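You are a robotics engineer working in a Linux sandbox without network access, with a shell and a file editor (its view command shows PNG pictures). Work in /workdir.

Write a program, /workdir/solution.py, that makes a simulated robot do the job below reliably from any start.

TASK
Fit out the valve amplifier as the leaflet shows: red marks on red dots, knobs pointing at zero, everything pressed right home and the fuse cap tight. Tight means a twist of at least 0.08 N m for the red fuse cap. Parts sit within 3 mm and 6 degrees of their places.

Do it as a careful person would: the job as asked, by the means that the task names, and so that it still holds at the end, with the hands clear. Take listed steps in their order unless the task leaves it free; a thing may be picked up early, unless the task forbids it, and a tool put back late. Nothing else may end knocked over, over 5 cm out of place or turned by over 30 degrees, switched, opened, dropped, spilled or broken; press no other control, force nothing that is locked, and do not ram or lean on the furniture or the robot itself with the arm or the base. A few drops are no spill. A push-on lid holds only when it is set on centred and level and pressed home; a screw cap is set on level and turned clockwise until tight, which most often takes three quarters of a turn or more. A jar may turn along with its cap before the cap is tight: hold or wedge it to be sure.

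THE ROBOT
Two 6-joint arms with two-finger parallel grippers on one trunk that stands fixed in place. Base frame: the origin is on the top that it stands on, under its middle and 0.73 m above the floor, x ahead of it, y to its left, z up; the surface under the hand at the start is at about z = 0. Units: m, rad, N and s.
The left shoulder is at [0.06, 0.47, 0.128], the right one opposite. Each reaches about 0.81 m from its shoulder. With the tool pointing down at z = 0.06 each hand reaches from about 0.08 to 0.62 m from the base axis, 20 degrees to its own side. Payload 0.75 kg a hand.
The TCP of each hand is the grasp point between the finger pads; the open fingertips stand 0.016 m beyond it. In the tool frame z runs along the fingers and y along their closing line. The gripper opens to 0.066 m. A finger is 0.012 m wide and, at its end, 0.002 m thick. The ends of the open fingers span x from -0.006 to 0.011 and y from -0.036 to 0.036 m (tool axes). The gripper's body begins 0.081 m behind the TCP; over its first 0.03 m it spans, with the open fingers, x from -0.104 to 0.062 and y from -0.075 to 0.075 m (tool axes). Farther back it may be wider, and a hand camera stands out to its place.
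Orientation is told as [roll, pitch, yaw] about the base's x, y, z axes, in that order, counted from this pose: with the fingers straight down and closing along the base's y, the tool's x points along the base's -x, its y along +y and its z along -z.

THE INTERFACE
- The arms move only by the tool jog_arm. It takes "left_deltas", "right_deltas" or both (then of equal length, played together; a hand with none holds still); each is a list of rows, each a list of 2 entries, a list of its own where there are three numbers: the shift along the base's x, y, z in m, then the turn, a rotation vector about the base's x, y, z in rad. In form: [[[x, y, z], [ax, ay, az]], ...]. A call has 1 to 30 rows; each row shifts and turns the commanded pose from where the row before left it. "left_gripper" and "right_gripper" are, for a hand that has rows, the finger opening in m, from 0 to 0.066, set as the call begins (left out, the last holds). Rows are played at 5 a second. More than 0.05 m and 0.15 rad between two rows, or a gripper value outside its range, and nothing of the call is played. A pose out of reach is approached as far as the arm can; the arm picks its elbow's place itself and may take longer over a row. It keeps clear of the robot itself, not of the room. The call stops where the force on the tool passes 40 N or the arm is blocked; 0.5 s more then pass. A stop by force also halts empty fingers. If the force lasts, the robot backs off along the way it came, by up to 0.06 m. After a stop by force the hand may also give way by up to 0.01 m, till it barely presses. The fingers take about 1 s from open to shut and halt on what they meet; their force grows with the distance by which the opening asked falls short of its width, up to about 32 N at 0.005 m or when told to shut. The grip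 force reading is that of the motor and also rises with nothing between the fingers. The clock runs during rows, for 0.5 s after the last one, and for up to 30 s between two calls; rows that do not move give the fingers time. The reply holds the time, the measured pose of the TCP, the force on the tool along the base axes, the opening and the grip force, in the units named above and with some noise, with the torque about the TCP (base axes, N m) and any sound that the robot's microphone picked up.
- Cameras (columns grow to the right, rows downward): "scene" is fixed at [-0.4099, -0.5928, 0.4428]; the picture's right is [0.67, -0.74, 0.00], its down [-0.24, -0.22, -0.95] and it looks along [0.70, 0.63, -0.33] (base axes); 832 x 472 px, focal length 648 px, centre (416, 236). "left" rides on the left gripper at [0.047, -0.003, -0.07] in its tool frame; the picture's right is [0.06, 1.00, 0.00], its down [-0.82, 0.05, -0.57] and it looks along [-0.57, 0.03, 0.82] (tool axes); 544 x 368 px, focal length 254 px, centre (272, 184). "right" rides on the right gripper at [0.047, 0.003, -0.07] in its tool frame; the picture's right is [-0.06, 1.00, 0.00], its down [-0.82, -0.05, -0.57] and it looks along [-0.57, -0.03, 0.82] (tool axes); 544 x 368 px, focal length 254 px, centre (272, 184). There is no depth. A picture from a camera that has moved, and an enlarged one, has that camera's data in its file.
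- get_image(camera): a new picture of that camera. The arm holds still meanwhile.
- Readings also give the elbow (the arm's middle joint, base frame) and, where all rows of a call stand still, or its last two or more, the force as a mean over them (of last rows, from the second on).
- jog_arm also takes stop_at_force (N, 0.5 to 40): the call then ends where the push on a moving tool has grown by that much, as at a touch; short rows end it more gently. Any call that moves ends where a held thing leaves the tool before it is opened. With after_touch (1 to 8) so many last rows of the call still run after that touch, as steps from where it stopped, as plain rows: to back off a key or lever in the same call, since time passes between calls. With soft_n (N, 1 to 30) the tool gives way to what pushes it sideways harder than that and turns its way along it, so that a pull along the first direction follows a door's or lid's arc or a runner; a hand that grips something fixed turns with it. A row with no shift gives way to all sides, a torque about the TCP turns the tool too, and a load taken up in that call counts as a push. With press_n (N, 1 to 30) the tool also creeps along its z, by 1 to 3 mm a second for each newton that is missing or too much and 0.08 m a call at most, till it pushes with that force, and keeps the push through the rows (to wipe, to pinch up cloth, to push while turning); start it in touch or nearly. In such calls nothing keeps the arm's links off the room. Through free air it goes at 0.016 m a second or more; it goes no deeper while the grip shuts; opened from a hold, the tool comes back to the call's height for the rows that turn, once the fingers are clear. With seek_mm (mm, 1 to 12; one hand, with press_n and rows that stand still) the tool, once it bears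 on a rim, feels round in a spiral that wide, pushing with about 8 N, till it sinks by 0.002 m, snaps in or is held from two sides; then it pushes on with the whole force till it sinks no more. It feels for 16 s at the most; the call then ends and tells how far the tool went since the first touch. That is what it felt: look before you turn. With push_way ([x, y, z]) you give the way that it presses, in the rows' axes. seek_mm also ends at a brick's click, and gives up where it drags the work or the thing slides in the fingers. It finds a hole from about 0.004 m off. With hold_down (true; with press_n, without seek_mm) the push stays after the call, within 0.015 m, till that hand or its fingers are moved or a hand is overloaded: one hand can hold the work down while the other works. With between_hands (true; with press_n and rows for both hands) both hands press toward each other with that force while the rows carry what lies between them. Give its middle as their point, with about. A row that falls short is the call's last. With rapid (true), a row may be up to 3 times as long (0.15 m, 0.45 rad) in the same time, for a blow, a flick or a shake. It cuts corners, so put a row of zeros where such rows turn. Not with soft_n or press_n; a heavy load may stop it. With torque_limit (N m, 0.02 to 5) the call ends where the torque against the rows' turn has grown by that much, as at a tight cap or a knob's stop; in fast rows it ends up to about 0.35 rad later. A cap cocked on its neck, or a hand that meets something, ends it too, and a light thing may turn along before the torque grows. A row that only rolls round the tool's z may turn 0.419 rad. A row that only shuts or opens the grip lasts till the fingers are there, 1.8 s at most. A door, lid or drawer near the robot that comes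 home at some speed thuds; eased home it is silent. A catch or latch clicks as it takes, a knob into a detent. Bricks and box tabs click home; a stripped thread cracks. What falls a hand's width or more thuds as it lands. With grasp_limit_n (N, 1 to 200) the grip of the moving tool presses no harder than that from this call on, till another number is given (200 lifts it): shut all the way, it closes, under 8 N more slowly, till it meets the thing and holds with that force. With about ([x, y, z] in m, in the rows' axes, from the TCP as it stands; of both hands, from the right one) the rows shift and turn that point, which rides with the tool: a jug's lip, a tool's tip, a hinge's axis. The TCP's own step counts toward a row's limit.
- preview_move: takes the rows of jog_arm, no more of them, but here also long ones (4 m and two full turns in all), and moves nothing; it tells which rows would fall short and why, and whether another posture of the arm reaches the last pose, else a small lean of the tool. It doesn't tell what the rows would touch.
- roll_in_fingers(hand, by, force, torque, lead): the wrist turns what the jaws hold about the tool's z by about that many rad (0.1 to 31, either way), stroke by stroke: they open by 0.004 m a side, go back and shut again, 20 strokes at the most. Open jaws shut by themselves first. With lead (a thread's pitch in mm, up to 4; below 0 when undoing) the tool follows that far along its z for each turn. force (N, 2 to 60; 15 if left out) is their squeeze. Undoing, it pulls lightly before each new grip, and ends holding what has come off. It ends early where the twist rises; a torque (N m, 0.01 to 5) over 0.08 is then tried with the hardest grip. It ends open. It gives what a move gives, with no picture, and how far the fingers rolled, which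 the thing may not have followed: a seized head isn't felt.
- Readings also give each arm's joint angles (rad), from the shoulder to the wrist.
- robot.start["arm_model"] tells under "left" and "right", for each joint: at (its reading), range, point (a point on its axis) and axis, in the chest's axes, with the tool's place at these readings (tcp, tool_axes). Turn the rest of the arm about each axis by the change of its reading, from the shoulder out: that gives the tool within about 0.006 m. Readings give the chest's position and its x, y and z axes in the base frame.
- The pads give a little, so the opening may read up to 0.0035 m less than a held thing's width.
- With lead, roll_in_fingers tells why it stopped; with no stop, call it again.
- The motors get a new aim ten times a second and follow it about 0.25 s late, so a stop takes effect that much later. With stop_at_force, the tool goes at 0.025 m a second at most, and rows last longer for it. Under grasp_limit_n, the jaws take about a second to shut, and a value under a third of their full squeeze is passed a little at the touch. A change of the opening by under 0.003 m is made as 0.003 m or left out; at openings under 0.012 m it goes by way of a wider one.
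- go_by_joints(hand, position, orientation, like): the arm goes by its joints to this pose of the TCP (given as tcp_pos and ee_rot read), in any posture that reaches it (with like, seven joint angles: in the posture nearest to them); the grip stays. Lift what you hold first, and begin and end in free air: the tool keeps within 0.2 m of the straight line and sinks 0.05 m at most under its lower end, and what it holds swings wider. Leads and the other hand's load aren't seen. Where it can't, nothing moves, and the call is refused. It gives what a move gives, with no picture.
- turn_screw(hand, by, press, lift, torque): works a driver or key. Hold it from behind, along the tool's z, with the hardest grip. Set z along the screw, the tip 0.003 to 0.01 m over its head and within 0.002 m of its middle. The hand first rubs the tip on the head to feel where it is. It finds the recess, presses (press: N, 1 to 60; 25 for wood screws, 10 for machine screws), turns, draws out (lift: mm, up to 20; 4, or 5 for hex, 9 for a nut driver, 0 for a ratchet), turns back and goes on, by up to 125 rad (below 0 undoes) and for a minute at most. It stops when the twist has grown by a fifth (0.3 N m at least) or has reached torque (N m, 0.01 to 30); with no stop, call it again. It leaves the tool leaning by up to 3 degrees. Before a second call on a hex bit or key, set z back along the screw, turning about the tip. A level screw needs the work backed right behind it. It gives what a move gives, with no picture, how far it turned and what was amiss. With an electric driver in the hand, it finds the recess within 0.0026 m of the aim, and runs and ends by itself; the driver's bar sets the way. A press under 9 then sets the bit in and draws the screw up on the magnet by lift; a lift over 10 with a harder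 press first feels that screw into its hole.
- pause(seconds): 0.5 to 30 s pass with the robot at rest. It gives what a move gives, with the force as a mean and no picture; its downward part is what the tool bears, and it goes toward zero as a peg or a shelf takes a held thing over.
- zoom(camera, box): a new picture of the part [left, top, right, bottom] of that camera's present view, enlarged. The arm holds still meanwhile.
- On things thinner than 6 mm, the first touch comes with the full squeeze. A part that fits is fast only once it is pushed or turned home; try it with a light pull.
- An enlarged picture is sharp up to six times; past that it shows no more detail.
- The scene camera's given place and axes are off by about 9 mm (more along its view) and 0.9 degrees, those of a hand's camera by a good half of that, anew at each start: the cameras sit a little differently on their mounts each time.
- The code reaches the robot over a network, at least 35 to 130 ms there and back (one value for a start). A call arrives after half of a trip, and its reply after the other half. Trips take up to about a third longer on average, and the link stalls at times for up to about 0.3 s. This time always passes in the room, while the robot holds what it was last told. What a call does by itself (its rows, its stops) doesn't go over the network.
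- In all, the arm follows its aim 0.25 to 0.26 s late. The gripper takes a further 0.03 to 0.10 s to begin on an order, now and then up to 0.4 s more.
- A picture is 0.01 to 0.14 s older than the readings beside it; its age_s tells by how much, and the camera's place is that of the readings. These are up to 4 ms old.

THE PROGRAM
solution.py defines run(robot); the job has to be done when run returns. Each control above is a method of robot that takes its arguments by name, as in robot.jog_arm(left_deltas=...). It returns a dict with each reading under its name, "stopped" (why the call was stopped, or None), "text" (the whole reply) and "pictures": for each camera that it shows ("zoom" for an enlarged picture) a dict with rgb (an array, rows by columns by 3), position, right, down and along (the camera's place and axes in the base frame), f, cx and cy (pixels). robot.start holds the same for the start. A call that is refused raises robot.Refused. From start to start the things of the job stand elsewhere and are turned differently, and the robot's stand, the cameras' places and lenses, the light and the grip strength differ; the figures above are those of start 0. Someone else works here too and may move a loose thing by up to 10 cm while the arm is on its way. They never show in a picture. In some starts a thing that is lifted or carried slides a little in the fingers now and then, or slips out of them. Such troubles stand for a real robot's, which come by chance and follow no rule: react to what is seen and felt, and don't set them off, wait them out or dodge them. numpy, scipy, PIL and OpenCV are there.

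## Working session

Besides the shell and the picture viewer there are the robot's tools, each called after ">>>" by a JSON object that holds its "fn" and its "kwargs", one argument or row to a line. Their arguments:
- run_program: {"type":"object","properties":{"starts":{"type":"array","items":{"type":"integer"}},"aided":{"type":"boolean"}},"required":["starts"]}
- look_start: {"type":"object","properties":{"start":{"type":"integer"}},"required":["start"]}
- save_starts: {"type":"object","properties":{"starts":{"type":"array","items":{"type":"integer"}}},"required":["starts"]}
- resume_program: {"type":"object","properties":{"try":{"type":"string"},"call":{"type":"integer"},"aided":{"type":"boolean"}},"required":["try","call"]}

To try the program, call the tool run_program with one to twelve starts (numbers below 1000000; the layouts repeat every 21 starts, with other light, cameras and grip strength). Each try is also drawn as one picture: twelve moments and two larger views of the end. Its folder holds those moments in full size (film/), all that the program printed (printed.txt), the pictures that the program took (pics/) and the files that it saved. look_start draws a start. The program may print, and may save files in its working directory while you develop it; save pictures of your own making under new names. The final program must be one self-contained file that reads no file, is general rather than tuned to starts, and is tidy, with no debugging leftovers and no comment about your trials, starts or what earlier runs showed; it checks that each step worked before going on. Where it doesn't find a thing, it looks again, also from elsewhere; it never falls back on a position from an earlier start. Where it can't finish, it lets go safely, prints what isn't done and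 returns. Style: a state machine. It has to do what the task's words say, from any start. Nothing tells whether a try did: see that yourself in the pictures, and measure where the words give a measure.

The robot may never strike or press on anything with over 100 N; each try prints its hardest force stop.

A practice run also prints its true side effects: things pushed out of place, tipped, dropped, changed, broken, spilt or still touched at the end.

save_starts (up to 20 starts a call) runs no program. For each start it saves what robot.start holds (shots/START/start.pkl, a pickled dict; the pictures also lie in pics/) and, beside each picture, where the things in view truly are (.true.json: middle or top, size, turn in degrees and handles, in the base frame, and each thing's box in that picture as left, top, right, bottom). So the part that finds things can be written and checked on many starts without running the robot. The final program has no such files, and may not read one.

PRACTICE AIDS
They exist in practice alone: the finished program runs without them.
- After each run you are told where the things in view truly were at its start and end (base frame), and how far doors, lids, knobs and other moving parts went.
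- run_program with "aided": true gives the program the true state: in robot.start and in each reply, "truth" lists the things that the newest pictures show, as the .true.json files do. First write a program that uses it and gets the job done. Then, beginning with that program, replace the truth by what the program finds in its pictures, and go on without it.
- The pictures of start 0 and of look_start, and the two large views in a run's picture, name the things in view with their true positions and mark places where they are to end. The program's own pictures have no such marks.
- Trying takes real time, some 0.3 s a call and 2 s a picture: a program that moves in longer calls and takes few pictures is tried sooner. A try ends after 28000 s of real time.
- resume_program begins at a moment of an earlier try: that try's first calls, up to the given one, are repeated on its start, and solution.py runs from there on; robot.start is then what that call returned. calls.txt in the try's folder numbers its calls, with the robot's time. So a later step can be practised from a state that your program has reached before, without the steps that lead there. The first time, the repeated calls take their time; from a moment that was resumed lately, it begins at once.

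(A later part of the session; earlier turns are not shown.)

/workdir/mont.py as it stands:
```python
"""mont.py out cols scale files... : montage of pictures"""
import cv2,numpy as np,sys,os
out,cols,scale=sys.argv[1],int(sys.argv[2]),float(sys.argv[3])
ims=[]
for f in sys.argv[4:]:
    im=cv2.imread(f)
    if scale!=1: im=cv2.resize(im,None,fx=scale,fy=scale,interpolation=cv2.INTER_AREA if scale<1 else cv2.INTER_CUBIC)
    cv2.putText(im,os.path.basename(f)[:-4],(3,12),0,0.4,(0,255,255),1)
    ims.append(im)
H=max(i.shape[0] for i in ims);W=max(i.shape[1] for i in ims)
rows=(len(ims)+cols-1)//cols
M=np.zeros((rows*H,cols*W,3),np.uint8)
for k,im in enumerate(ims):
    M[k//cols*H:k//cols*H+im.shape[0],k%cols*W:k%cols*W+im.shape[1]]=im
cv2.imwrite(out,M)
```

>>> {"fn": "run_program", "kwargs": {
  "starts": [37,38,39,40,41,42,43,44],
  "aided": true
}}

```text
start 37: the program ran to its end; ended at 884 s after 616 calls; force stops 0; side effects: none; picture: runs/028_start37/film.png
truly, at the start (base frame, m): amplifier chassis middle [0.341, 0.022, 0.048], turned -91.0 degrees; small valve middle [0.149, 0.25, 0.015], turned 5.0 degrees; small valve middle [0.214, 0.202, 0.015], turned -176.0 degrees; large valve middle [0.338, 0.237, 0.059], turned -105.0 degrees; blue can capacitor middle [0.376, 0.391, 0.017], turned -59.0 degrees; red fuse cap middle [0.31, -0.311, 0.011], turned -2.0 degrees; large cream knob middle [0.086, 0.103, 0.01], turned -68.0 degrees; small cream knob middle [0.185, 0.01, 0.01], turned -120.0 degrees; valve guard middle [0.459, -0.259, 0.032], turned 60.0 degrees; beech valve block middle [0.305, 0.27, 0.011], turned -90.0 degrees; leaflet middle [0.575, 0.089, 0.133], turned -92.0 degrees; beech fuse block middle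 [0.203, -0.221, 0.008], turned -106.0 degrees; green dotted key middle [0.365, -0.398, 0.009], turned -89.0 degrees; purple dotted key middle [0.365, -0.452, 0.009], turned -90.0 degrees; black key middle [0.22, -0.445, 0.015], turned -89.0 degrees
truly, at the end (base frame, m): amplifier chassis middle [0.341, 0.022, 0.048], turned -91.0 degrees; small valve middle [0.149, 0.25, 0.015], turned 5.0 degrees; small valve middle [0.214, 0.202, 0.015], turned -176.0 degrees; large valve middle [0.338, 0.237, 0.059], turned -105.0 degrees; blue can capacitor middle [0.376, 0.391, 0.017], turned -59.0 degrees; red fuse cap middle [0.298, -0.09, 0.064], turned 162.0 degrees; large cream knob middle [0.296, 0.102, 0.06], turned -91.0 degrees; small cream knob middle [0.295, 0.032, 0.06], turned -92.0 degrees; valve guard middle [0.368, 0.074, 0.11], turned -91.0 degrees; black key middle [0.22, -0.445, 0.015], turned -89.0 degrees; black key middle [0.22, -0.5, 0.015], turned -92.0 degrees; purple dotted key middle [0.365, -0.452, 0.009], turned -90.0 degrees; green dotted key middle [0.365, -0.398, 0.009], turned -89.0 degrees; black key middle [0.22, -0.555, 0.015], turned -86.0 degrees; orange dotted key middle [0.365, -0.506, 0.009], turned -91.0 degrees; blue dotted key middle [0.365, -0.56, 0.009], turned -89.0 degrees

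start 38: the program ran to its end; ended at 989 s after 732 calls; force stops 0; side effects: none; picture: runs/028_start38/film.png
truly, at the start (base frame, m): amplifier chassis middle [0.362, 0.009, 0.048], turned -90.0 degrees; ceramic fuse middle [0.226, -0.199, 0.021], turned -75.0 degrees; small valve middle [0.385, 0.405, 0.015], turned 122.0 degrees; small valve middle [0.272, 0.237, 0.05], turned -120.0 degrees; large valve middle [0.406, 0.265, 0.018], turned 176.0 degrees; blue can capacitor middle [0.109, 0.317, 0.017], turned 160.0 degrees; red fuse cap middle [0.244, -0.265, 0.011], turned 40.0 degrees; large cream knob middle [0.154, 0.086, 0.01], turned 47.0 degrees; valve guard middle [0.373, -0.283, 0.032], turned -85.0 degrees; beech valve block middle [0.305, 0.27, 0.011], turned -90.0 degrees; leaflet middle [0.567, 0.034, 0.133], turned -91.0 degrees; beech fuse block middle [0.226, -0.199, 0.008], turned -75.0 degrees; green dotted key middle [0.365, -0.398, 0.009], turned -89.0 degrees
truly, at the end (base frame, m): amplifier chassis middle [0.362, 0.009, 0.048], turned -90.0 degrees; small valve middle [0.385, 0.405, 0.015], turned 122.0 degrees; small valve middle [0.272, 0.237, 0.05], turned -120.0 degrees; large valve middle [0.406, 0.265, 0.018], turned 176.0 degrees; blue can capacitor middle [0.109, 0.317, 0.017], turned 160.0 degrees; red fuse cap middle [0.32, -0.103, 0.064], turned 97.0 degrees; large cream knob middle [0.317, 0.089, 0.06], turned -91.0 degrees; small cream knob middle [0.316, 0.019, 0.06], turned -91.0 degrees; valve guard middle [0.389, 0.061, 0.11], turned -90.0 degrees; black key middle [0.22, -0.445, 0.015], turned -89.0 degrees; black key middle [0.22, -0.5, 0.015], turned -92.0 degrees; purple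 dotted key middle [0.365, -0.452, 0.009], turned -90.0 degrees; black key middle [0.22, -0.555, 0.015], turned -86.0 degrees; green dotted key middle [0.365, -0.398, 0.009], turned -89.0 degrees; orange dotted key middle [0.365, -0.506, 0.009], turned -91.0 degrees; blue dotted key middle [0.365, -0.56, 0.009], turned -89.0 degrees

start 39: the program ran to its end; ended at 928 s after 643 calls; force stops 0; side effects: none; picture: runs/028_start39/film.png
truly, at the start (base frame, m): amplifier chassis middle [0.275, 0.038, 0.048], turned 89.0 degrees; small valve middle [0.135, 0.244, 0.015], turned 123.0 degrees; small valve middle [0.272, 0.237, 0.05], turned -120.0 degrees; large valve middle [0.406, 0.245, 0.018], turned -24.0 degrees; blue can capacitor middle [0.406, 0.078, 0.017], turned 14.0 degrees; red fuse cap middle [0.174, -0.286, 0.011], turned 147.0 degrees; large cream knob middle [0.072, 0.074, 0.01], turned 79.0 degrees; small cream knob middle [0.158, 0.129, 0.01], turned -95.0 degrees; valve guard middle [0.368, -0.278, 0.032], turned 71.0 degrees; beech valve block middle [0.305, 0.27, 0.011], turned -90.0 degrees; beech fuse block middle [0.144, -0.122, 0.008], turned -55.0 degrees; leaflet middle [0.573, 0.072, 0.133], turned -92.0 degrees; green dotted key middle [0.365, -0.398, 0.009], turned -89.0 degrees
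truly, at the end (base frame, m): amplifier chassis middle [0.275, 0.038, 0.048], turned 89.0 degrees; small valve middle [0.135, 0.244, 0.015], turned 123.0 degrees; small valve middle [0.272, 0.237, 0.05], turned -120.0 degrees; large valve middle [0.406, 0.245, 0.018], turned -24.0 degrees; blue can capacitor middle [0.406, 0.078, 0.017], turned 14.0 degrees; red fuse cap middle [0.319, 0.149, 0.064], turned 6.0 degrees; large cream knob middle [0.319, -0.043, 0.06], turned 88.0 degrees; small cream knob middle [0.321, 0.027, 0.06], turned 89.0 degrees; valve guard middle [0.248, -0.014, 0.11], turned 89.0 degrees; black key middle [0.22, -0.445, 0.015], turned -89.0 degrees; black key middle [0.22, -0.5, 0.015], turned -92.0 degrees; purple dotted key middle [0.365, -0.452, 0.009], turned -90.0 degrees; green dotted key middle [0.365, -0.398, 0.009], turned -89.0 degrees; black key middle [0.22, -0.555, 0.015], turned -86.0 degrees; orange dotted key middle [0.365, -0.506, 0.009], turned -91.0 degrees; blue dotted key middle [0.365, -0.56, 0.009], turned -89.0 degrees

start 40: the program ran to its end; ended at 795 s after 579 calls; force stops 0; side effects: none; picture: runs/028_start40/film.png
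truly, at the start (base frame, m): amplifier chassis middle [0.299, 0.033, 0.048], turned -93.0 degrees; ceramic fuse middle [0.236, -0.184, 0.021], turned -81.0 degrees; small valve middle [0.165, 0.326, 0.015], turned -96.0 degrees; small valve middle [0.272, 0.237, 0.05], turned -120.0 degrees; large valve middle [0.442, 0.245, 0.018], turned 84.0 degrees; blue can capacitor middle [0.44, 0.046, 0.017], turned -51.0 degrees; red fuse cap middle [0.16, -0.233, 0.011], turned 171.0 degrees; large cream knob middle [0.1, 0.058, 0.01], turned -7.0 degrees; small cream knob middle [0.166, -0.015, 0.01], turned -123.0 degrees; valve guard middle [0.386, -0.245, 0.032], turned -98.0 degrees; beech fuse block middle [0.236, -0.184, 0.008], turned -81.0 degrees; leaflet middle [0.584, 0.02, 0.133], turned -90.0 degrees; beech valve block middle [0.305, 0.27, 0.011], turned -90.0 degrees; green dotted key middle [0.365, -0.398, 0.009], turned -89.0 degrees; purple dotted key middle [0.365, -0.452, 0.009], turned -90.0 degrees
truly, at the end (base frame, m): amplifier chassis middle [0.299, 0.033, 0.048], turned -93.0 degrees; small valve middle [0.165, 0.326, 0.015], turned -96.0 degrees; small valve middle [0.272, 0.237, 0.05], turned -120.0 degrees; large valve middle [0.442, 0.245, 0.018], turned 84.0 degrees; blue can capacitor middle [0.44, 0.046, 0.017], turned -51.0 degrees; red fuse cap middle [0.252, -0.077, 0.064], turned -118.0 degrees; large cream knob middle [0.257, 0.115, 0.06], turned -92.0 degrees; small cream knob middle [0.254, 0.045, 0.06], turned -94.0 degrees; valve guard middle [0.328, 0.084, 0.11], turned -93.0 degrees; black key middle [0.22, -0.445, 0.015], turned -89.0 degrees; black key middle [0.22, -0.5, 0.015], turned -92.0 degrees; purple dotted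 key middle [0.365, -0.452, 0.009], turned -90.0 degrees; green dotted key middle [0.365, -0.398, 0.009], turned -89.0 degrees; orange dotted key middle [0.365, -0.506, 0.009], turned -91.0 degrees; blue dotted key middle [0.365, -0.56, 0.009], turned -89.0 degrees; beech valve block middle [0.305, 0.27, 0.011], turned -90.0 degrees

start 41: the program ran to its end; ended at 1526 s after 1041 calls; force stops 0; side effects: none; picture: runs/028_start41/film.png
truly, at the start (base frame, m): amplifier chassis middle [0.297, 0.029, 0.048], turned 177.0 degrees; ceramic fuse middle [0.225, -0.12, 0.021], turned -94.0 degrees; small valve middle [0.37, 0.362, 0.05], turned -110.0 degrees; small valve middle [0.215, 0.296, 0.015], turned 131.0 degrees; large valve middle [0.325, 0.158, 0.018], turned -109.0 degrees; blue can capacitor middle [0.132, 0.307, 0.017], turned 120.0 degrees; red fuse cap middle [0.196, -0.212, 0.011], turned 144.0 degrees; large cream knob middle [0.166, 0.201, 0.01], turned -139.0 degrees; valve guard middle [0.324, -0.228, 0.032], turned -96.0 degrees; beech fuse block middle [0.225, -0.12, 0.008], turned -94.0 degrees; beech valve block middle [0.374, 0.315, 0.011], turned -130.0 degrees; leaflet middle [0.578, -0.027, 0.133], turned -91.0 degrees; green dotted key middle [0.365, -0.398, 0.009], turned -89.0 degrees
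truly, at the end (base frame, m): amplifier chassis middle [0.296, 0.026, 0.048], turned 178.0 degrees; small valve middle [0.37, 0.362, 0.05], turned -110.0 degrees; small valve middle [0.215, 0.296, 0.015], turned 131.0 degrees; large valve middle [0.325, 0.158, 0.018], turned -109.0 degrees; blue can capacitor middle [0.132, 0.307, 0.017], turned 120.0 degrees; red fuse cap middle [0.185, 0.071, 0.064], turned -61.0 degrees; large cream knob middle [0.377, 0.069, 0.06], turned 177.0 degrees; small cream knob middle [0.307, 0.071, 0.06], turned 179.0 degrees; valve guard middle [0.102, -0.237, 0.072], turned -60.0 degrees; purple dotted key middle [0.365, -0.452, 0.009], turned -90.0 degrees; green dotted key middle [0.365, -0.398, 0.009], turned -89.0 degrees; orange dotted key middle [0.365, -0.506, 0.009], turned -91.0 degrees; blue dotted key middle [0.365, -0.56, 0.009], turned -89.0 degrees; beech valve block middle [0.374, 0.315, 0.011], turned -130.0 degrees; piano case middle [0.317, -0.72, 0.021], turned -90.0 degrees; beech fuse block middle [0.224, -0.118, 0.008], turned -94.0 degrees

start 42: the program ran to its end; ended at 843 s after 590 calls; force stops 0; side effects: none; picture: runs/028_start42/film.png
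truly, at the start (base frame, m): amplifier chassis middle [0.266, -0.027, 0.048], turned 5.0 degrees; small valve middle [0.262, 0.395, 0.015], turned -65.0 degrees; small valve middle [0.2, 0.279, 0.015], turned -8.0 degrees; large valve middle [0.355, 0.233, 0.059], turned -102.0 degrees; blue can capacitor middle [0.47, 0.301, 0.017], turned -174.0 degrees; large cream knob middle [0.06, 0.183, 0.01], turned -142.0 degrees; valve guard middle [0.38, -0.243, 0.032], turned 57.0 degrees; beech valve block middle [0.321, 0.265, 0.011], turned -87.0 degrees; beech fuse block middle [0.212, -0.198, 0.008], turned -58.0 degrees; leaflet middle [0.584, 0.02, 0.133], turned -90.0 degrees; green dotted key middle [0.365, -0.398, 0.009], turned -89.0 degrees
truly, at the end (base frame, m): amplifier chassis middle [0.266, -0.027, 0.048], turned 5.0 degrees; small valve middle [0.262, 0.395, 0.015], turned -65.0 degrees; small valve middle [0.2, 0.279, 0.015], turned -8.0 degrees; large valve middle [0.355, 0.233, 0.059], turned -102.0 degrees; blue can capacitor middle [0.47, 0.301, 0.017], turned -174.0 degrees; red fuse cap middle [0.381, -0.06, 0.064], turned -9.0 degrees; large cream knob middle [0.19, -0.079, 0.06], turned 6.0 degrees; small cream knob middle [0.259, -0.074, 0.06], turned 6.0 degrees; valve guard middle [0.211, -0.005, 0.11], turned -175.0 degrees; black key middle [0.22, -0.445, 0.015], turned -89.0 degrees; black key middle [0.22, -0.5, 0.015], turned -92.0 degrees; purple dotted key middle [0.365, -0.452, 0.009], turned -90.0 degrees; black key middle [0.22, -0.555, 0.015], turned -86.0 degrees; green dotted key middle [0.365, -0.398, 0.009], turned -89.0 degrees; orange dotted key middle [0.365, -0.506, 0.009], turned -91.0 degrees; blue dotted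 key middle [0.365, -0.56, 0.009], turned -89.0 degrees

start 43: the program ran to its end; ended at 793 s after 551 calls; force stops 0; side effects: none; picture: runs/028_start43/film.png
truly, at the start (base frame, m): amplifier chassis middle [0.405, 0.061, 0.048], turned -91.0 degrees; small valve middle [0.374, 0.458, 0.015], turned 133.0 degrees; small valve middle [0.177, 0.303, 0.015], turned 7.0 degrees; large valve middle [0.466, 0.329, 0.059], turned -109.0 degrees; blue can capacitor middle [0.259, 0.253, 0.017], turned -123.0 degrees; red fuse cap middle [0.283, -0.178, 0.011], turned 102.0 degrees; large cream knob middle [0.103, 0.105, 0.01], turned -159.0 degrees; small cream knob middle [0.163, 0.105, 0.01], turned 103.0 degrees; valve guard middle [0.47, -0.245, 0.032], turned 2.0 degrees; beech fuse block middle [0.235, -0.033, 0.008], turned -81.0 degrees; beech valve block middle [0.435, 0.364, 0.011], turned -94.0 degrees; leaflet middle [0.634, 0.07, 0.133], turned -90.0 degrees; green dotted key middle [0.415, -0.348, 0.009], turned -89.0 degrees; black key middle [0.27, -0.395, 0.015], turned -89.0 degrees
truly, at the end (base frame, m): amplifier chassis middle [0.405, 0.061, 0.048], turned -91.0 degrees; small valve middle [0.374, 0.458, 0.015], turned 133.0 degrees; small valve middle [0.177, 0.303, 0.015], turned 7.0 degrees; blue can capacitor middle [0.259, 0.253, 0.017], turned -123.0 degrees; red fuse cap middle [0.362, -0.051, 0.064], turned 88.0 degrees; large cream knob middle [0.36, 0.141, 0.06], turned -89.0 degrees; small cream knob middle [0.36, 0.071, 0.06], turned -91.0 degrees; valve guard middle [0.432, 0.113, 0.11], turned -91.0 degrees; black key middle [0.27, -0.45, 0.015], turned -92.0 degrees; black key middle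 [0.27, -0.395, 0.015], turned -89.0 degrees; black key middle [0.27, -0.505, 0.015], turned -86.0 degrees; orange dotted key middle [0.415, -0.456, 0.009], turned -91.0 degrees; purple dotted key middle [0.417, -0.391, 0.009], turned -91.0 degrees; blue dotted key middle [0.415, -0.51, 0.009], turned -89.0 degrees; green dotted key middle [0.415, -0.348, 0.009], turned -89.0 degrees; beech valve block middle [0.435, 0.364, 0.011], turned -94.0 degrees

start 44: the program ran to its end; ended at 1409 s after 1025 calls; force stops 4, the hardest at 40 N; side effects: kb green was pushed out of place; picture: runs/028_start44/film.png
truly, at the start (base frame, m): amplifier chassis middle [0.345, 0.003, 0.048], turned -91.0 degrees; small valve middle [0.396, 0.388, 0.015], turned 37.0 degrees; small valve middle [0.1, 0.224, 0.015], turned -143.0 degrees; large valve middle [0.401, 0.25, 0.018], turned -30.0 degrees; blue can capacitor middle [0.126, 0.342, 0.017], turned -9.0 degrees; red fuse cap middle [0.258, -0.341, 0.011], turned 141.0 degrees; large cream knob middle [0.097, 0.093, 0.01], turned 88.0 degrees; small cream knob middle [0.161, 0.131, 0.01], turned -153.0 degrees; valve guard middle [0.369, -0.283, 0.072], turned -92.0 degrees; beech valve block middle [0.305, 0.27, 0.011], turned -90.0 degrees; beech fuse block middle [0.18, -0.12, 0.008], turned -95.0 degrees; leaflet middle [0.569, 0.119, 0.133], turned -87.0 degrees; green dotted key middle [0.365, -0.398, 0.009], turned -89.0 degrees
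truly, at the end (base frame, m): amplifier chassis middle [0.324, -0.121, 0.048], turned -79.0 degrees; ceramic fuse middle [0.337, -0.204, 0.051], turned -155.0 degrees; small valve middle [0.396, 0.388, 0.015], turned 37.0 degrees; small valve middle [0.1, 0.224, 0.015], turned -143.0 degrees; large valve middle [0.401, 0.25, 0.018], turned -30.0 degrees; blue can capacitor middle [0.126, 0.342, 0.017], turned -9.0 degrees; red fuse cap middle [0.304, -0.239, 0.065], turned -123.0 degrees; large cream knob middle [0.264, -0.051, 0.06], turned -80.0 degrees; small cream knob middle [0.277, -0.12, 0.06], turned -78.0 degrees; valve guard middle [0.34, -0.064, 0.11], turned -79.0 degrees; black key middle [0.22, -0.445, 0.015], turned -89.0 degrees; black key middle [0.22, -0.5, 0.015], turned -92.0 degrees; purple dotted key middle [0.365, -0.466, 0.009], turned -87.0 degrees; green dotted key middle [0.373, -0.45, 0.009], turned -100.0 degrees; black key middle [0.22, -0.555, 0.015], turned -86.0 degrees; orange dotted key middle [0.365, -0.506, 0.009], turned -91.0 degrees
```

```bash
cd /workdir; python3 st.py 028 | cut -c1-170
```

```text
# 028_start37
   [152|237] SETBACK PRESS Setback the fuse does not show where the fingers should hold it | press:2700 press:2427 measure:2364
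   [613|884] PRINT All parts are fitted.
   [616|884] END cpu 70 rss 284
   done: fuse cap lknob sknob guard/L3
# 028_start38
   [152|222] SETBACK PRESS Setback the fuse does not show where the fingers should hold it | press:2700 press:2427 measure:2364
   [477|644] SETBACK TAKE Setback the fingers did not close on the large knob | take:2669 take:2167
   [482|654] MOVED large cream knob [0.154, 0.086, 0.01] 47.0 0 -> [0.199, 0.008, 0.01] 52.0 0
   [486|660] SETBACK LOCATE Missing the large knob has to be looked for | locate:2657 locate:2103
   [729|989] PRINT All parts are fitted.
   [732|989] END cpu 75 rss 292
   done: fuse/T1 cap/P2 lknob sknob guard/L2
# 028_start39
   [161|250] SETBACK PRESS Setback the fuse does not show where the fingers should hold it | press:2700 press:2427 measure:2364
   [239|352] MOVED ceramic fuse [0.319, 0.149, 0.053] -104.0 0 -> [0.32, 0.15, 0.053] -110.0 0
   [640|928] PRINT All parts are fitted.
   [643|928] END cpu 74 rss 295
   done: fuse cap lknob sknob guard/L3
# 028_start40
   [443|610] SETBACK ALIGN Setback the small knob does not show where the fingers should hold it | align:2695 align:2404 measure:2364
   [576|795] PRINT All parts are fitted.
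   [579|795] END cpu 58 rss 285
   done: fuse cap lknob sknob guard/L2
# 028_start41
   [215|341] MOVED ceramic fuse [0.188, 0.077, 0.053] -105.0 0 -> [0.188, 0.077, 0.053] -110.0 2
   [334|484] SETBACK PRESS Setback the fuse cap does not go into its place | press:2701 lift:2435
   [381|552] SETBACK CARRY Setback the fuse cap does not show where the fingers should hold it | carry:2678 arrive:2395 measure:2364
   [423|611] SETBACK PRESS Setback the fuse cap does not show where the fingers should hold it | press:2700 press:2427 measure:2364
   [457|660] MOVED amplifier chassis [0.297, 0.029, 0.048] 177.0 0 -> [0.296, 0.026, 0.048] 178.0 0
   [512|723] SETBACK ALIGN Setback the fuse cap does not show where the fingers should hold it | align:2695 align:2404 measure:2364
   [846|1203] SETBACK CARRY Setback the guard has slid in the fingers | carry:2678 arrive:2391 check_hold:2201
   [887|1283] SETBACK LOCATE Setback the right camera cannot get at the guard | locate:2657 locate:2093 go_and_look:2081
   [905|1300] SETBACK CHOOSE Missing the guard has to be looked for | choose:2642
   [1038|1526] PRINT Not done: guard
   [1041|1526] END cpu 158 rss 343
   done: fuse cap/L3 lknob sknob
# 028_start42
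   [587|842] PRINT All parts are fitted.
   [590|842] END cpu 65 rss 280
   done: fuse cap lknob/L2 sknob guard/L2
# 028_start43
   [466|666] SETBACK SET_DOWN Setback the guard has slid in the fingers | set_down:2686 set_down:2218 check_hold:2201
   [548|793] PRINT All parts are fitted.
   [551|793] END cpu 65 rss 264
   done: fuse cap lknob sknob guard/L2
# 028_start44
   [150|228] SETBACK PRESS Setback the fuse does not show where the fingers should hold it | press:2700 press:2427 measure:2364
   [278|390] SETBACK SET_DOWN Setback there is no place for the fuse as it is held | set_down:2685
   [420|565] SETBACK PRESS Setback the fuse cap does not show where the fingers should hold it | press:2700 press:2427 measure:2364
   [423|569] !! stopped in row 4 (right hand): the force on the tool passed its limit at 40 N (the readings are from after the stop); the commanded pose 
   [423|569] SETBACK FIND_CHASSIS Setback the right arm was held up: stopped in row 4 (right hand): the force on the tool passed its limit at 40 N (the r
   [436|586] MOVED amplifier chassis [0.345, 0.003, 0.048] -91.0 0 -> [0.325, -0.121, 0.048] -79.0 0
   [436|586] MOVED ceramic fuse [0.299, -0.108, 0.053] 116.0 0 -> [0.339, -0.204, 0.051] -155.0 90
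   [436|586] MOVED valve guard [0.369, -0.283, 0.072] -92.0 0 -> [0.384, -0.352, 0.072] -84.0 0
   [558|734] SETBACK PRESS Setback the fuse cap does not go into its place | press:2701 lift:2435
   [775|1031] SETBACK CARRY Setback the left arm cannot reach that far | carry:2678 arrive:2394 line:417 reach:412
   [873|1151] SETBACK LOCATE Missing the guard has to be looked for | locate:2657 locate:2103
   [1022|1409] PRINT All parts are fitted.
   [1025|1409] END cpu 140 rss 357
   done: fuse cap/L2 lknob/L2 sknob guard
```

```bash
cd /workdir && cat lg.py; cat sh.sh; f(){ sed 's/  */ /g;s/\[ /[/g' $1 | awk -v a=$2 -v b=$3 '{ if (match($0,/^\[[0-9]+/)) n=substr($0,2,RLENGTH-1)+0; if (n>=a && n<=b) print }' | cut -c1-${4:-190}; }; f runs/028_start44/log.txt 120 300 | grep -v "push F" | head -90
```

```text
import sys,re
L=open('/workdir/runs/%s/log.txt'%sys.argv[1]).read().splitlines(); a=int(sys.argv[2]) if len(sys.argv)>2 else 0; b=int(sys.argv[3]) if len(sys.argv)>3 else 10**9
o=[];cur=0;push=[]
for l in L:
    m=re.match(r'\[(\d+)\|',l)
    if m: cur=int(m[1])
    if not a<=cur<=b: continue
    m=re.match(r'\s+push F(\d+) left (\S+) \[(.*?)\] \[(.*?)\](.*)',l)
    if m: push.append('%s:%.0f%s'%(m[2],float(m[4].split()[2]),'!'+m[5].strip()[:20] if m[5].strip() else '')); continue
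    if push: o.append('   push '+' '.join(push)); push=[]
    if l.startswith(('  ','plan cpu','mark found','Traceback')) and 'File' not in l: continue
    o.append(re.sub(r'\s+',' ',l).replace('[ ','[').replace(' ]',']').replace(". "," ").replace(".]","]")[:170])
if push: o.append('   push '+' '.join(push))
print('\n'.join(o))
#!/bin/bash
# sh.sh run cols scale n1 n2 ... -> v/a.png
r=$1; c=$2; s=$3; shift 3; f=""; for n in "$@"; do f="$f $(printf 'runs/%s/t/%03d.jpg' $r $n)"; done; python3 mont.py v/a.png $c $s $f
[123|199] closed 4.7 gap 30 F 33.1 miss [-0.2 -0.3 1.8 0.1 -0.2 -0. ]
[125|201] held [15] fuse 0.63 d [-0.6 0.2 0.7 0. 0.2 0. ] (slid 0.66 kept 0.63)
[125|201] == CARRY fuse cpu 39
[125|201] place cost=1.336 index=inf
[128|206] held [16] fuse 0.74 d [0.2 -0. -0.2 0.1 -0.2 0. ] (slid 0.78 kept 0.74)
[131|210] holder [17] holder 0.00 d [-0. 0. 0. 0. -0. 0.] 
[132|210] holder [18] holder 0.63 d [0.3 0. -0.3 -0. 0. -0. ] 
[134|212] holder [19] holder 0.79 d [-0.4 0. -0.4 -0. 0. -0. ] 
[135|212] holder [20] holder 0.67 d [0.3 0. -0.4 -0. 0. -0. ] 
[135|212] measure [21, 22] fuse 0.63 d [1.2 0.2 0.6 1. -3.2 -0. ] marks [0, 29] ERR [1.5 1.5 53.4 1.2 -3.1 -0.5] TRUE [1. -0. 53.] yaw -108 tilt 1
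[136|214] == ALIGN fuse cpu 40
[140|221] holder [23] holder 0.82 d [-0. -0.2 -0.3 -0. 0. -0. ] 
[141|221] holder [24] holder 0.68 d [0.1 0. -0.3 0. 0. -0. ] 
[141|221] measure [25, 26] fuse 0.68 d [-0.2 0.1 -0.3 0.2 -0.4 -0. ] marks [0, 29] ERR [-0.3 0.6 26.4 0.3 0. -0.3] TRUE [-0. -1. 26.] yaw -108 tilt 2
[141|221] == PRESS fuse cpu 40
[149|228] holder [27] holder 0.76 d [-0.5 0.3 -0.2 -0. 0. -0. ] 
[150|228] holder [28] holder 0.47 d [0.1 -0.1 -0.3 0. 0. -0. ] 
[150|228] measure [29, 30] fuse 0.00 d [-0. 0. 0. 0. 0. -0.] marks [0, 29] ERR [0.8 0.1 9.2 -0. -0.8 -0.3] TRUE [1. -1. 9.] yaw -108 tilt 2
[150|228] SETBACK PRESS Setback the fuse does not show where the fingers should hold it | press:2700 press:2427 measure:2364
[150|228] == RECOVER fuse cpu 40
[151|230] == FIND_CHASSIS fuse cpu 40
[157|241] chassis left 40 [343.4 -0.8 -0.3 -0.1 0.1 -91.6] ([0.345, 0.003, 0.048], -91.0)
[157|241] == CHOOSE fuse cpu 40
[157|241] == CARRY fuse cpu 40
[157|241] place cost=1.39 index=inf
[162|250] held [31] fuse 0.74 d [0.2 0.1 -0.4 -0.1 -0.1 0. ] (slid 0.75 kept 0.74)
[165|254] holder [32] holder 0.00 d [-0. -0. -0. -0. 0. 0.] 
[166|254] holder [33] holder 0.63 d [0.3 0. -0.5 -0. 0. -0. ] 
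[168|256] holder [34] holder 0.75 d [-0.1 -0.1 -0.6 0. -0. 0. ] 
[169|256] holder [35] holder 0.58 d [0.2 0. -0.3 -0. 0. -0. ] 
[169|256] measure [36, 37] fuse 0.58 d [-0.2 -0.1 -0.2 -0.1 1.2 0. ] marks [0, 29] ERR [-0.2 0.9 54. -0.1 1.2 0.3] TRUE [1. -1. 53.] yaw -121 tilt 3
[170|257] == ALIGN fuse cpu 40
[175|266] holder [38] holder 0.80 d [-0.5 0.2 -0.2 0. 0. 0. ] 
[176|266] holder [39] holder 0.64 d [0.2 0. -0.4 0. 0. -0. ] 
[176|266] measure [40, 41] fuse 0.65 d [-0.5 -0. -0.4 -0.3 1.3 0. ] marks [0, 29] ERR [0.1 -0.3 25.6 -0.8 1.4 0.1] TRUE [-0. -2. 25.] yaw -121 tilt 2
[181|274] holder [42] holder 0.78 d [0.3 -0.3 -0.1 0. 0. 0. ] 
[182|274] holder [43] holder 0.65 d [0.2 0.1 -0.3 0. 0. -0. ] 
[182|274] measure [44, 45] fuse 0.56 d [1. 0.2 0.3 1.4 -6.8 0. ] marks [0, 29] ERR [0.6 0.6 27.1 1.4 -6.8 -0.3] TRUE [-0. -1. 27.] yaw -121 tilt 0
[184|277] holder [46] holder 0.83 d [-0.4 -0. -0.2 0. 0. -0. ] 
[185|277] holder [47] holder 0.66 d [0.2 0.1 -0.3 0. 0. -0. ] 
[185|277] measure [48, 49] fuse 0.59 d [-0.6 -0.1 -0.3 -0.7 1.9 -0. ] marks [0, 29] ERR [-0.4 -0.4 25.2 -0.7 1.6 -0.2] TRUE [1. -2. 25.] yaw -121 tilt 7
[189|283] holder [50] holder 0.82 d [0.2 0. 0.2 0. 0. 0. ] 
[190|283] holder [51] holder 0.67 d [0.2 -0. -0.3 0. 0. -0. ] 
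[190|283] measure [52, 53] fuse 0.55 d [-0.3 -0.1 -0.2 -0.1 0.1 0. ] marks [0, 29] ERR [-0.7 0.2 25.6 -0.1 0. 0.1] TRUE [1. -1. 25.] yaw -121 tilt 5
[190|283] == PRESS fuse cpu 41
[201|293] holder [54] holder 0.78 d [-0.2 0.1 -0. 0. 0. -0. ] 
[202|293] holder [55] holder 0.45 d [0.2 -0. -0.2 0. 0. -0. ] 
[202|293] measure [56, 57] fuse 0.00 d [0. -0. 0. 0. -0. 0.] marks [0, 29] ERR [-0.3 -0.2 8.2 -0.1 0.1 0.1] TRUE [1. -2. 8.] yaw -121 tilt 5
[202|293] SETBACK PRESS Setback the fuse does not show where the fingers should hold it | press:2700 press:2427 measure:2364
[202|293] == RECOVER fuse cpu 41
[203|296] == FIND_CHASSIS fuse cpu 41
[210|308] chassis left 43 [344.1 -0.7 -0.1 0. 0. -91.7] ([0.345, 0.003, 0.048], -91.0)
[210|308] == CHOOSE fuse cpu 41
[210|308] == CARRY fuse cpu 41
[210|308] place cost=1.257 index=inf
[215|318] held [58] fuse 0.75 d [-0.2 -0.1 0.1 -0.1 0.1 -0. ] (slid 0.79 kept 0.75)
[218|322] holder [59] holder 0.00 d [0. 0. 0. -0. 0. 0.] 
[219|322] holder [60] holder 0.61 d [0.1 0. -0.3 -0. 0. -0. ] 
[221|324] holder [61] holder 0.76 d [-0. -0.4 -0.5 0. 0. 0. ] 
[222|324] holder [62] holder 0.59 d [0.2 -0. -0.3 0. 0. -0. ] 
[222|324] measure [63, 64] fuse 0.53 d [0.8 0.2 0.5 0. -0.9 -0. ] marks [0, 30] ERR [1.2 1.7 55.3 -0.3 -0.6 -0.1] TRUE [3. -1. 55.] yaw -121 tilt 5
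[223|326] == ALIGN fuse cpu 42
[226|330] holder [65] holder 0.80 d [-0.5 0.1 -0.1 -0. 0. 0. ] 
[227|330] holder [66] holder 0.60 d [0.1 0. -0.3 0. 0. -0. ] 
[227|330] measure [67, 68] fuse 0.72 d [-1. -0.3 -0.5 -1. 5.2 0.1] marks [0, 30] ERR [-0.2 0.1 25.6 -1.1 5.2 0.1] TRUE [2. -2. 25.] yaw -121 tilt 6
[231|336] holder [69] holder 0.78 d [0.2 -0.2 -0. -0. 0. -0. ] 
[232|336] holder [70] holder 0.69 d [0.2 0. -0.2 0. 0. -0. ] 
[232|336] measure [71, 72] fuse 0.71 d [0. 0. 0.2 -0. 1. 0. ] marks [0, 30] ERR [-0.6 0.4 27.2 -0.2 1.3 0. ] TRUE [-0. -1. 27.] yaw -121 tilt 1
[232|336] == PRESS fuse cpu 42
[239|343] held [73] fuse 0.66 d [0. 0.1 -0. 0.2 -0. -0. ] (slid 0.68 kept 0.66)
[240|343] holder [74] holder 0.80 d [0.1 0.3 -0. 0. 0. 0. ] 
[241|343] holder [75] holder 0.61 d [0.2 0. -0.3 0. 0. -0. ] 
[241|343] measure [76, 77] fuse 0.69 d [0.4 0.1 0.4 0.2 -0.1 0. ] marks [0, 30] ERR [-0.7 -0.2 34.5 0.2 1.3 0.1] TRUE [-1. -1. 34.] yaw -121 tilt 1
[241|343] == ALIGN fuse cpu 42
[245|349] holder [78] holder 0.78 d [-0.1 -0.1 0. -0. 0. -0. ] 
[246|349] holder [79] holder 0.65 d [0.1 -0. -0.3 0. 0. -0. ] 
[246|349] measure [80, 81] fuse 0.54 d [0.5 0.1 -0.2 1.1 -6.1 0. ] marks [0, 30] ERR [0.6 0.6 26.5 0.9 -5.9 -0.1] TRUE [-0. -1. 26.] yaw -121 tilt 1
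[250|356] holder [82] holder 0.82 d [-0.2 -0.1 0.1 0. 0. 0. ] 
[251|356] holder [83] holder 0.62 d [0.2 0. -0.3 0. 0. -0. ] 
[251|356] measure [84, 85] fuse 0.72 d [-0.6 -0.1 -0.3 -0.7 3.9 0. ] marks [0, 30] ERR [-0.6 -0.2 25.9 -0.8 3.9 -0.1] TRUE [1. -2. 26.] yaw -121 tilt 6
[255|363] holder [86] holder 0.79 d [0.1 -0.1 -0.1 0. 0. 0. ] 
[256|363] holder [87] holder 0.64 d [0.2 0.1 -0.3 0. 0. -0. ] 
[256|363] measure [88, 89] fuse 0.67 d [-0. -0. 0.1 -0.2 1.3 0. ] marks [0, 30] ERR [-0.2 -0.4 26. -0.2 1.3 0.1] TRUE [-0. -2. 26.] yaw -121 tilt 2
[256|363] == PRESS fuse cpu 43
[269|375] holder [90] holder 0.72 d [-0.2 0.2 -0.1 0. 0. -0. ] 
[270|375] holder [91] holder 0.47 d [0.2 0. -0.2 0. 0. -0. ] 
[270|375] measure [92, 93] fuse 0.00 d [0. -0. 0. -0. -0. 0.] marks [0, 30] ERR [0.5 -0.1 7.9 -0.2 0.9 0.4] TRUE [-0. -2. 8.] yaw -121 tilt 1
[270|375] SETBACK PRESS Setback the fuse does not show where the fingers should hold it | press:2700 press:2427 measure:2364
[270|375] == RECOVER fuse cpu 43
[271|378] == FIND_CHASSIS fuse cpu 43
```

```bash
cd /workdir && ./sh.sh 028_start44 4 0.7 25 26 29 30 44 45 56 57; python3 lg.py 028_start44 271 440 | grep -v " holder \[" | cut -c1-150 | head -70
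```

```text
[271|378] == FIND_CHASSIS fuse cpu 43
[278|390] chassis left 43 [344 -0.7 0.2 -0 0 -91.7] ([0.345, 0.003, 0.048], -91.0)
[278|390] == CHOOSE fuse cpu 43
[278|390] == SET_DOWN fuse cpu 43
[278|390] SETBACK SET_DOWN Setback there is no place for the fuse as it is held | set_down:2685
[278|390] == RECOVER fuse cpu 43
[278|390] == FIND_CHASSIS fuse cpu 43
[282|392] chassis left 43 [344.9 -0.9 0.7 0 -0.1 -91.7] ([0.345, 0.003, 0.048], -91.0)
[282|392] == CHOOSE fuse cpu 43
[282|392] == CARRY fuse cpu 43
[282|392] place cost=1.267 index=inf
[287|402] held [94] fuse 0.66 d [-0.1 0 0.2 0.1 0.1 -0] (slid 0.68 kept 0.66)
[294|410] measure [99, 100] fuse 0.56 d [0 -0.1 -0.1 -0.2 0.9 0] marks [0, 33] ERR [-1.9 -2.2 50.4 0.1 1 0] TRUE [2 -0 50] yaw 90 tilt 1
[295|412] == ALIGN fuse cpu 44
[302|422] measure [103, 104] fuse 0.72 d [0.1 0 -0.5 -0.3 0.1 0] marks [0, 33] ERR [0.8 1.1 27.4 -0 -0.2 -0.1] TRUE [-0 -3 27] yaw 90 tilt 1
[309|432] measure [107, 108] fuse 0.67 d [0.2 0 0.3 -0.3 0.4 0.1] marks [0, 33] ERR [2 -0.5 28.3 -0.3 0.1 -0.1] TRUE [-2 -1 28] yaw 90 tilt 1
[316|442] measure [111, 112] fuse 0.66 d [-0.3 0.1 -0.2 0.1 0.1 0] marks [0, 33] ERR [-1.4 -0.9 26.5 0.1 -0 -0] TRUE [2 -1 26] yaw 90 tilt 1
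[323|452] measure [115, 116] fuse 0.71 d [0.5 -0 0.3 0.1 -0.4 0] marks [0, 33] ERR [1 -0.4 27.1 -0.1 -0.4 -0] TRUE [-0 -1 27] yaw 90 tilt 2
[323|452] == PRESS fuse cpu 44
   push 15.9:2 14.5:2 13.1:3 12.7:3 8.3:1 7.4:2 3.3:1 1.6:1 1.4:1 -1.2:2
[336|464] measure [119, 120] fuse 0.00 d [0 0 0 -0 0 0] marks [0, 34] ERR [0.4 0.5 8.1 0.2 0.1 -0] TRUE [-0 -2 7] yaw 90 tilt 1
[336|464] SETBACK PRESS Setback the fuse does not show where the fingers should hold it | press:2700 press:2427 measure:2364
[336|464] == RECOVER fuse cpu 44
[337|466] == FIND_CHASSIS fuse cpu 44
[343|472] chassis left 40 [344.3 -1.2 0.7 0.1 -0.1 -91.7] ([0.345, 0.003, 0.048], -91.0)
[343|472] == CHOOSE fuse cpu 45
[343|472] == CARRY fuse cpu 45
[343|472] place cost=1.23 index=inf
[348|481] held [121] fuse 0.85 d [-0.2 -0 0.2 0 0 0] (slid 0.88 kept 0.85)
[355|487] measure [126, 127] fuse 0.62 d [-0.4 -0.1 -0.5 0.8 -1.8 -0] marks [13, 29] ERR [0 1.5 53.3 0.8 -1.7 0.3] TRUE [1 -1 53] yaw -151 tilt 1
[356|489] == ALIGN fuse cpu 45
[359|491] measure [130, 131] fuse 0.71 d [0.3 0 0.1 -0 -0.1 -0] marks [0, 29] ERR [0.5 0.2 26.9 0.2 0.2 0.1] TRUE [1 -2 27] yaw -151 tilt 1
[359|491] == PRESS fuse cpu 45
   push 14.9:2 12.7:3 12.3:6 7.1:2 4.5:3 2.2:3 0.4:2
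[369|499] measure [134, 135] fuse 0.33 d [-2.3 -0.1 0 -0.1 0.7 -0] marks [0, 29] ERR [-2.9 -0.5 9.4 -0.2 0.7 0] TRUE [-0 -1 9] yaw -151 tilt 0
[371|503] == CHECK fuse cpu 45
[373|503] inspect [138, 139] fuse 0.77 d [0.3 -0 -0.4 -0.3 -0.2 -0] marks [6, 29] ERR [0.4 -0 -0.4 -0.3 -0.1 -0] TRUE [-0 -2 -0] yaw -153 tilt 0
[373|503] DONE fuse legs 1 snapped False presses 0 tries 0 TRUE [-0 -2 -0] yaw -153 tilt 0
[373|503] == CHOOSE fuse cap cpu 46
[373|503] == LOCATE fuse cap cpu 46
[378|510] locate [140] fuse cap 0.81 d [-0.4 0.9 1.2 0.5 -0 0] 
[378|510] == TAKE fuse cap cpu 46
[378|510] grip right cost 0.58 h14 w22 tilt 0 eye [36 -26 89]
[381|513] last look [141] fuse cap 0.73 d [0 -0.7 0.5 -0.2 -0 0] 
[386|522] closed 20.8 gap 46 F 32.8 miss [-0.6 1.8 1.3 -0.4 -0.1 0.1]
[388|525] held [142] fuse cap 0.61 d [-1.4 -1.6 -0.9 -0.2 0.2 0.1] (slid 0.66 kept 0.61)
[388|525] == CARRY fuse cap cpu 46
[388|525] place cost=0.63 index=inf
[392|533] held [143] fuse cap 0.76 d [-0.1 -0 -0.5 0 -0 0] (slid 0.76 kept 0.76)
[399|540] measure [148, 149] fuse cap 0.81 d [0.2 -0.1 0.2 0.1 -0.1 0] marks [0, 29] ERR [1.7 -0.4 36.8 -0 -0.2 -0.1] TRUE [-0 -2 36] yaw 49 tilt 1
[400|541] == ALIGN fuse cap cpu 46
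[407|552] measure [152, 153] fuse cap 0.80 d [0.2 -0 0.4 0.2 -0.1 0] marks [0, 29] ERR [-0.6 0.9 8.8 0.5 -0.2 -0] TRUE [1 -0 8] yaw 49 tilt 0
[413|560] measure [156, 157] fuse cap 0.80 d [-0 0 -0.1 0.2 -0.1 0] marks [0, 29] ERR [-0.7 -0.1 10.7 0.1 0.2 -0.1] TRUE [1 -0 9] yaw 48 tilt 1
[413|560] == PRESS fuse cap cpu 46
   push 7.9:1 4.7:2 3.4:6 3.3:9
[420|565] beside [160] fuse cap 0.14 d [-4.2 -0.9 -0.8 -0.1 0.1 0] 
[420|565] measure [161, 162] fuse cap 0.14 d [-0.2 0.2 -0.2 -0.1 0.1 0] marks [0, 29] ERR [-2.1 -4.1 3.7 0.2 -0.3 -0.8] TRUE [-0 -1 3] yaw 47 tilt 0
[420|565] SETBACK PRESS Setback the fuse cap does not show where the fingers should hold it | press:2700 press:2427 measure:2364
[420|565] == RECOVER fuse cap cpu 47
[421|568] == FIND_CHASSIS fuse cap cpu 47
[423|569] !! stopped in row 4 (right hand): the force on the tool passed its limit at 40 N (the readings are from after the stop); the commanded pose 
[423|569] SETBACK FIND_CHASSIS Setback the right arm was held up: stopped in row 4 (right hand): the force on the tool passed its limit at 40 N (the r
[423|569] == RECOVER fuse cap cpu 47
[423|569] == FIND_CHASSIS fuse cap cpu 47
[425|570] !! stopped in row 4 (right hand): the force on the tool passed its limit at 40 N (the readings are from after the stop); the commanded pose 
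[425|570] SETBACK FIND_CHASSIS Setback the right arm was held up: stopped in row 4 (right hand): the force on the tool passed its limit at 40 N (the r
[425|570] == RECOVER fuse cap cpu 47
[425|570] == FIND_CHASSIS fuse cap cpu 47
[427|572] !! stopped in row 5 (right hand): the force on the tool passed its limit at 40 N (the readings are from after the stop); the commanded pose 
[427|572] SETBACK FIND_CHASSIS Setback the right arm was held up: stopped in row 5 (right hand): the force on the tool passed its limit at 40 N (the r
```

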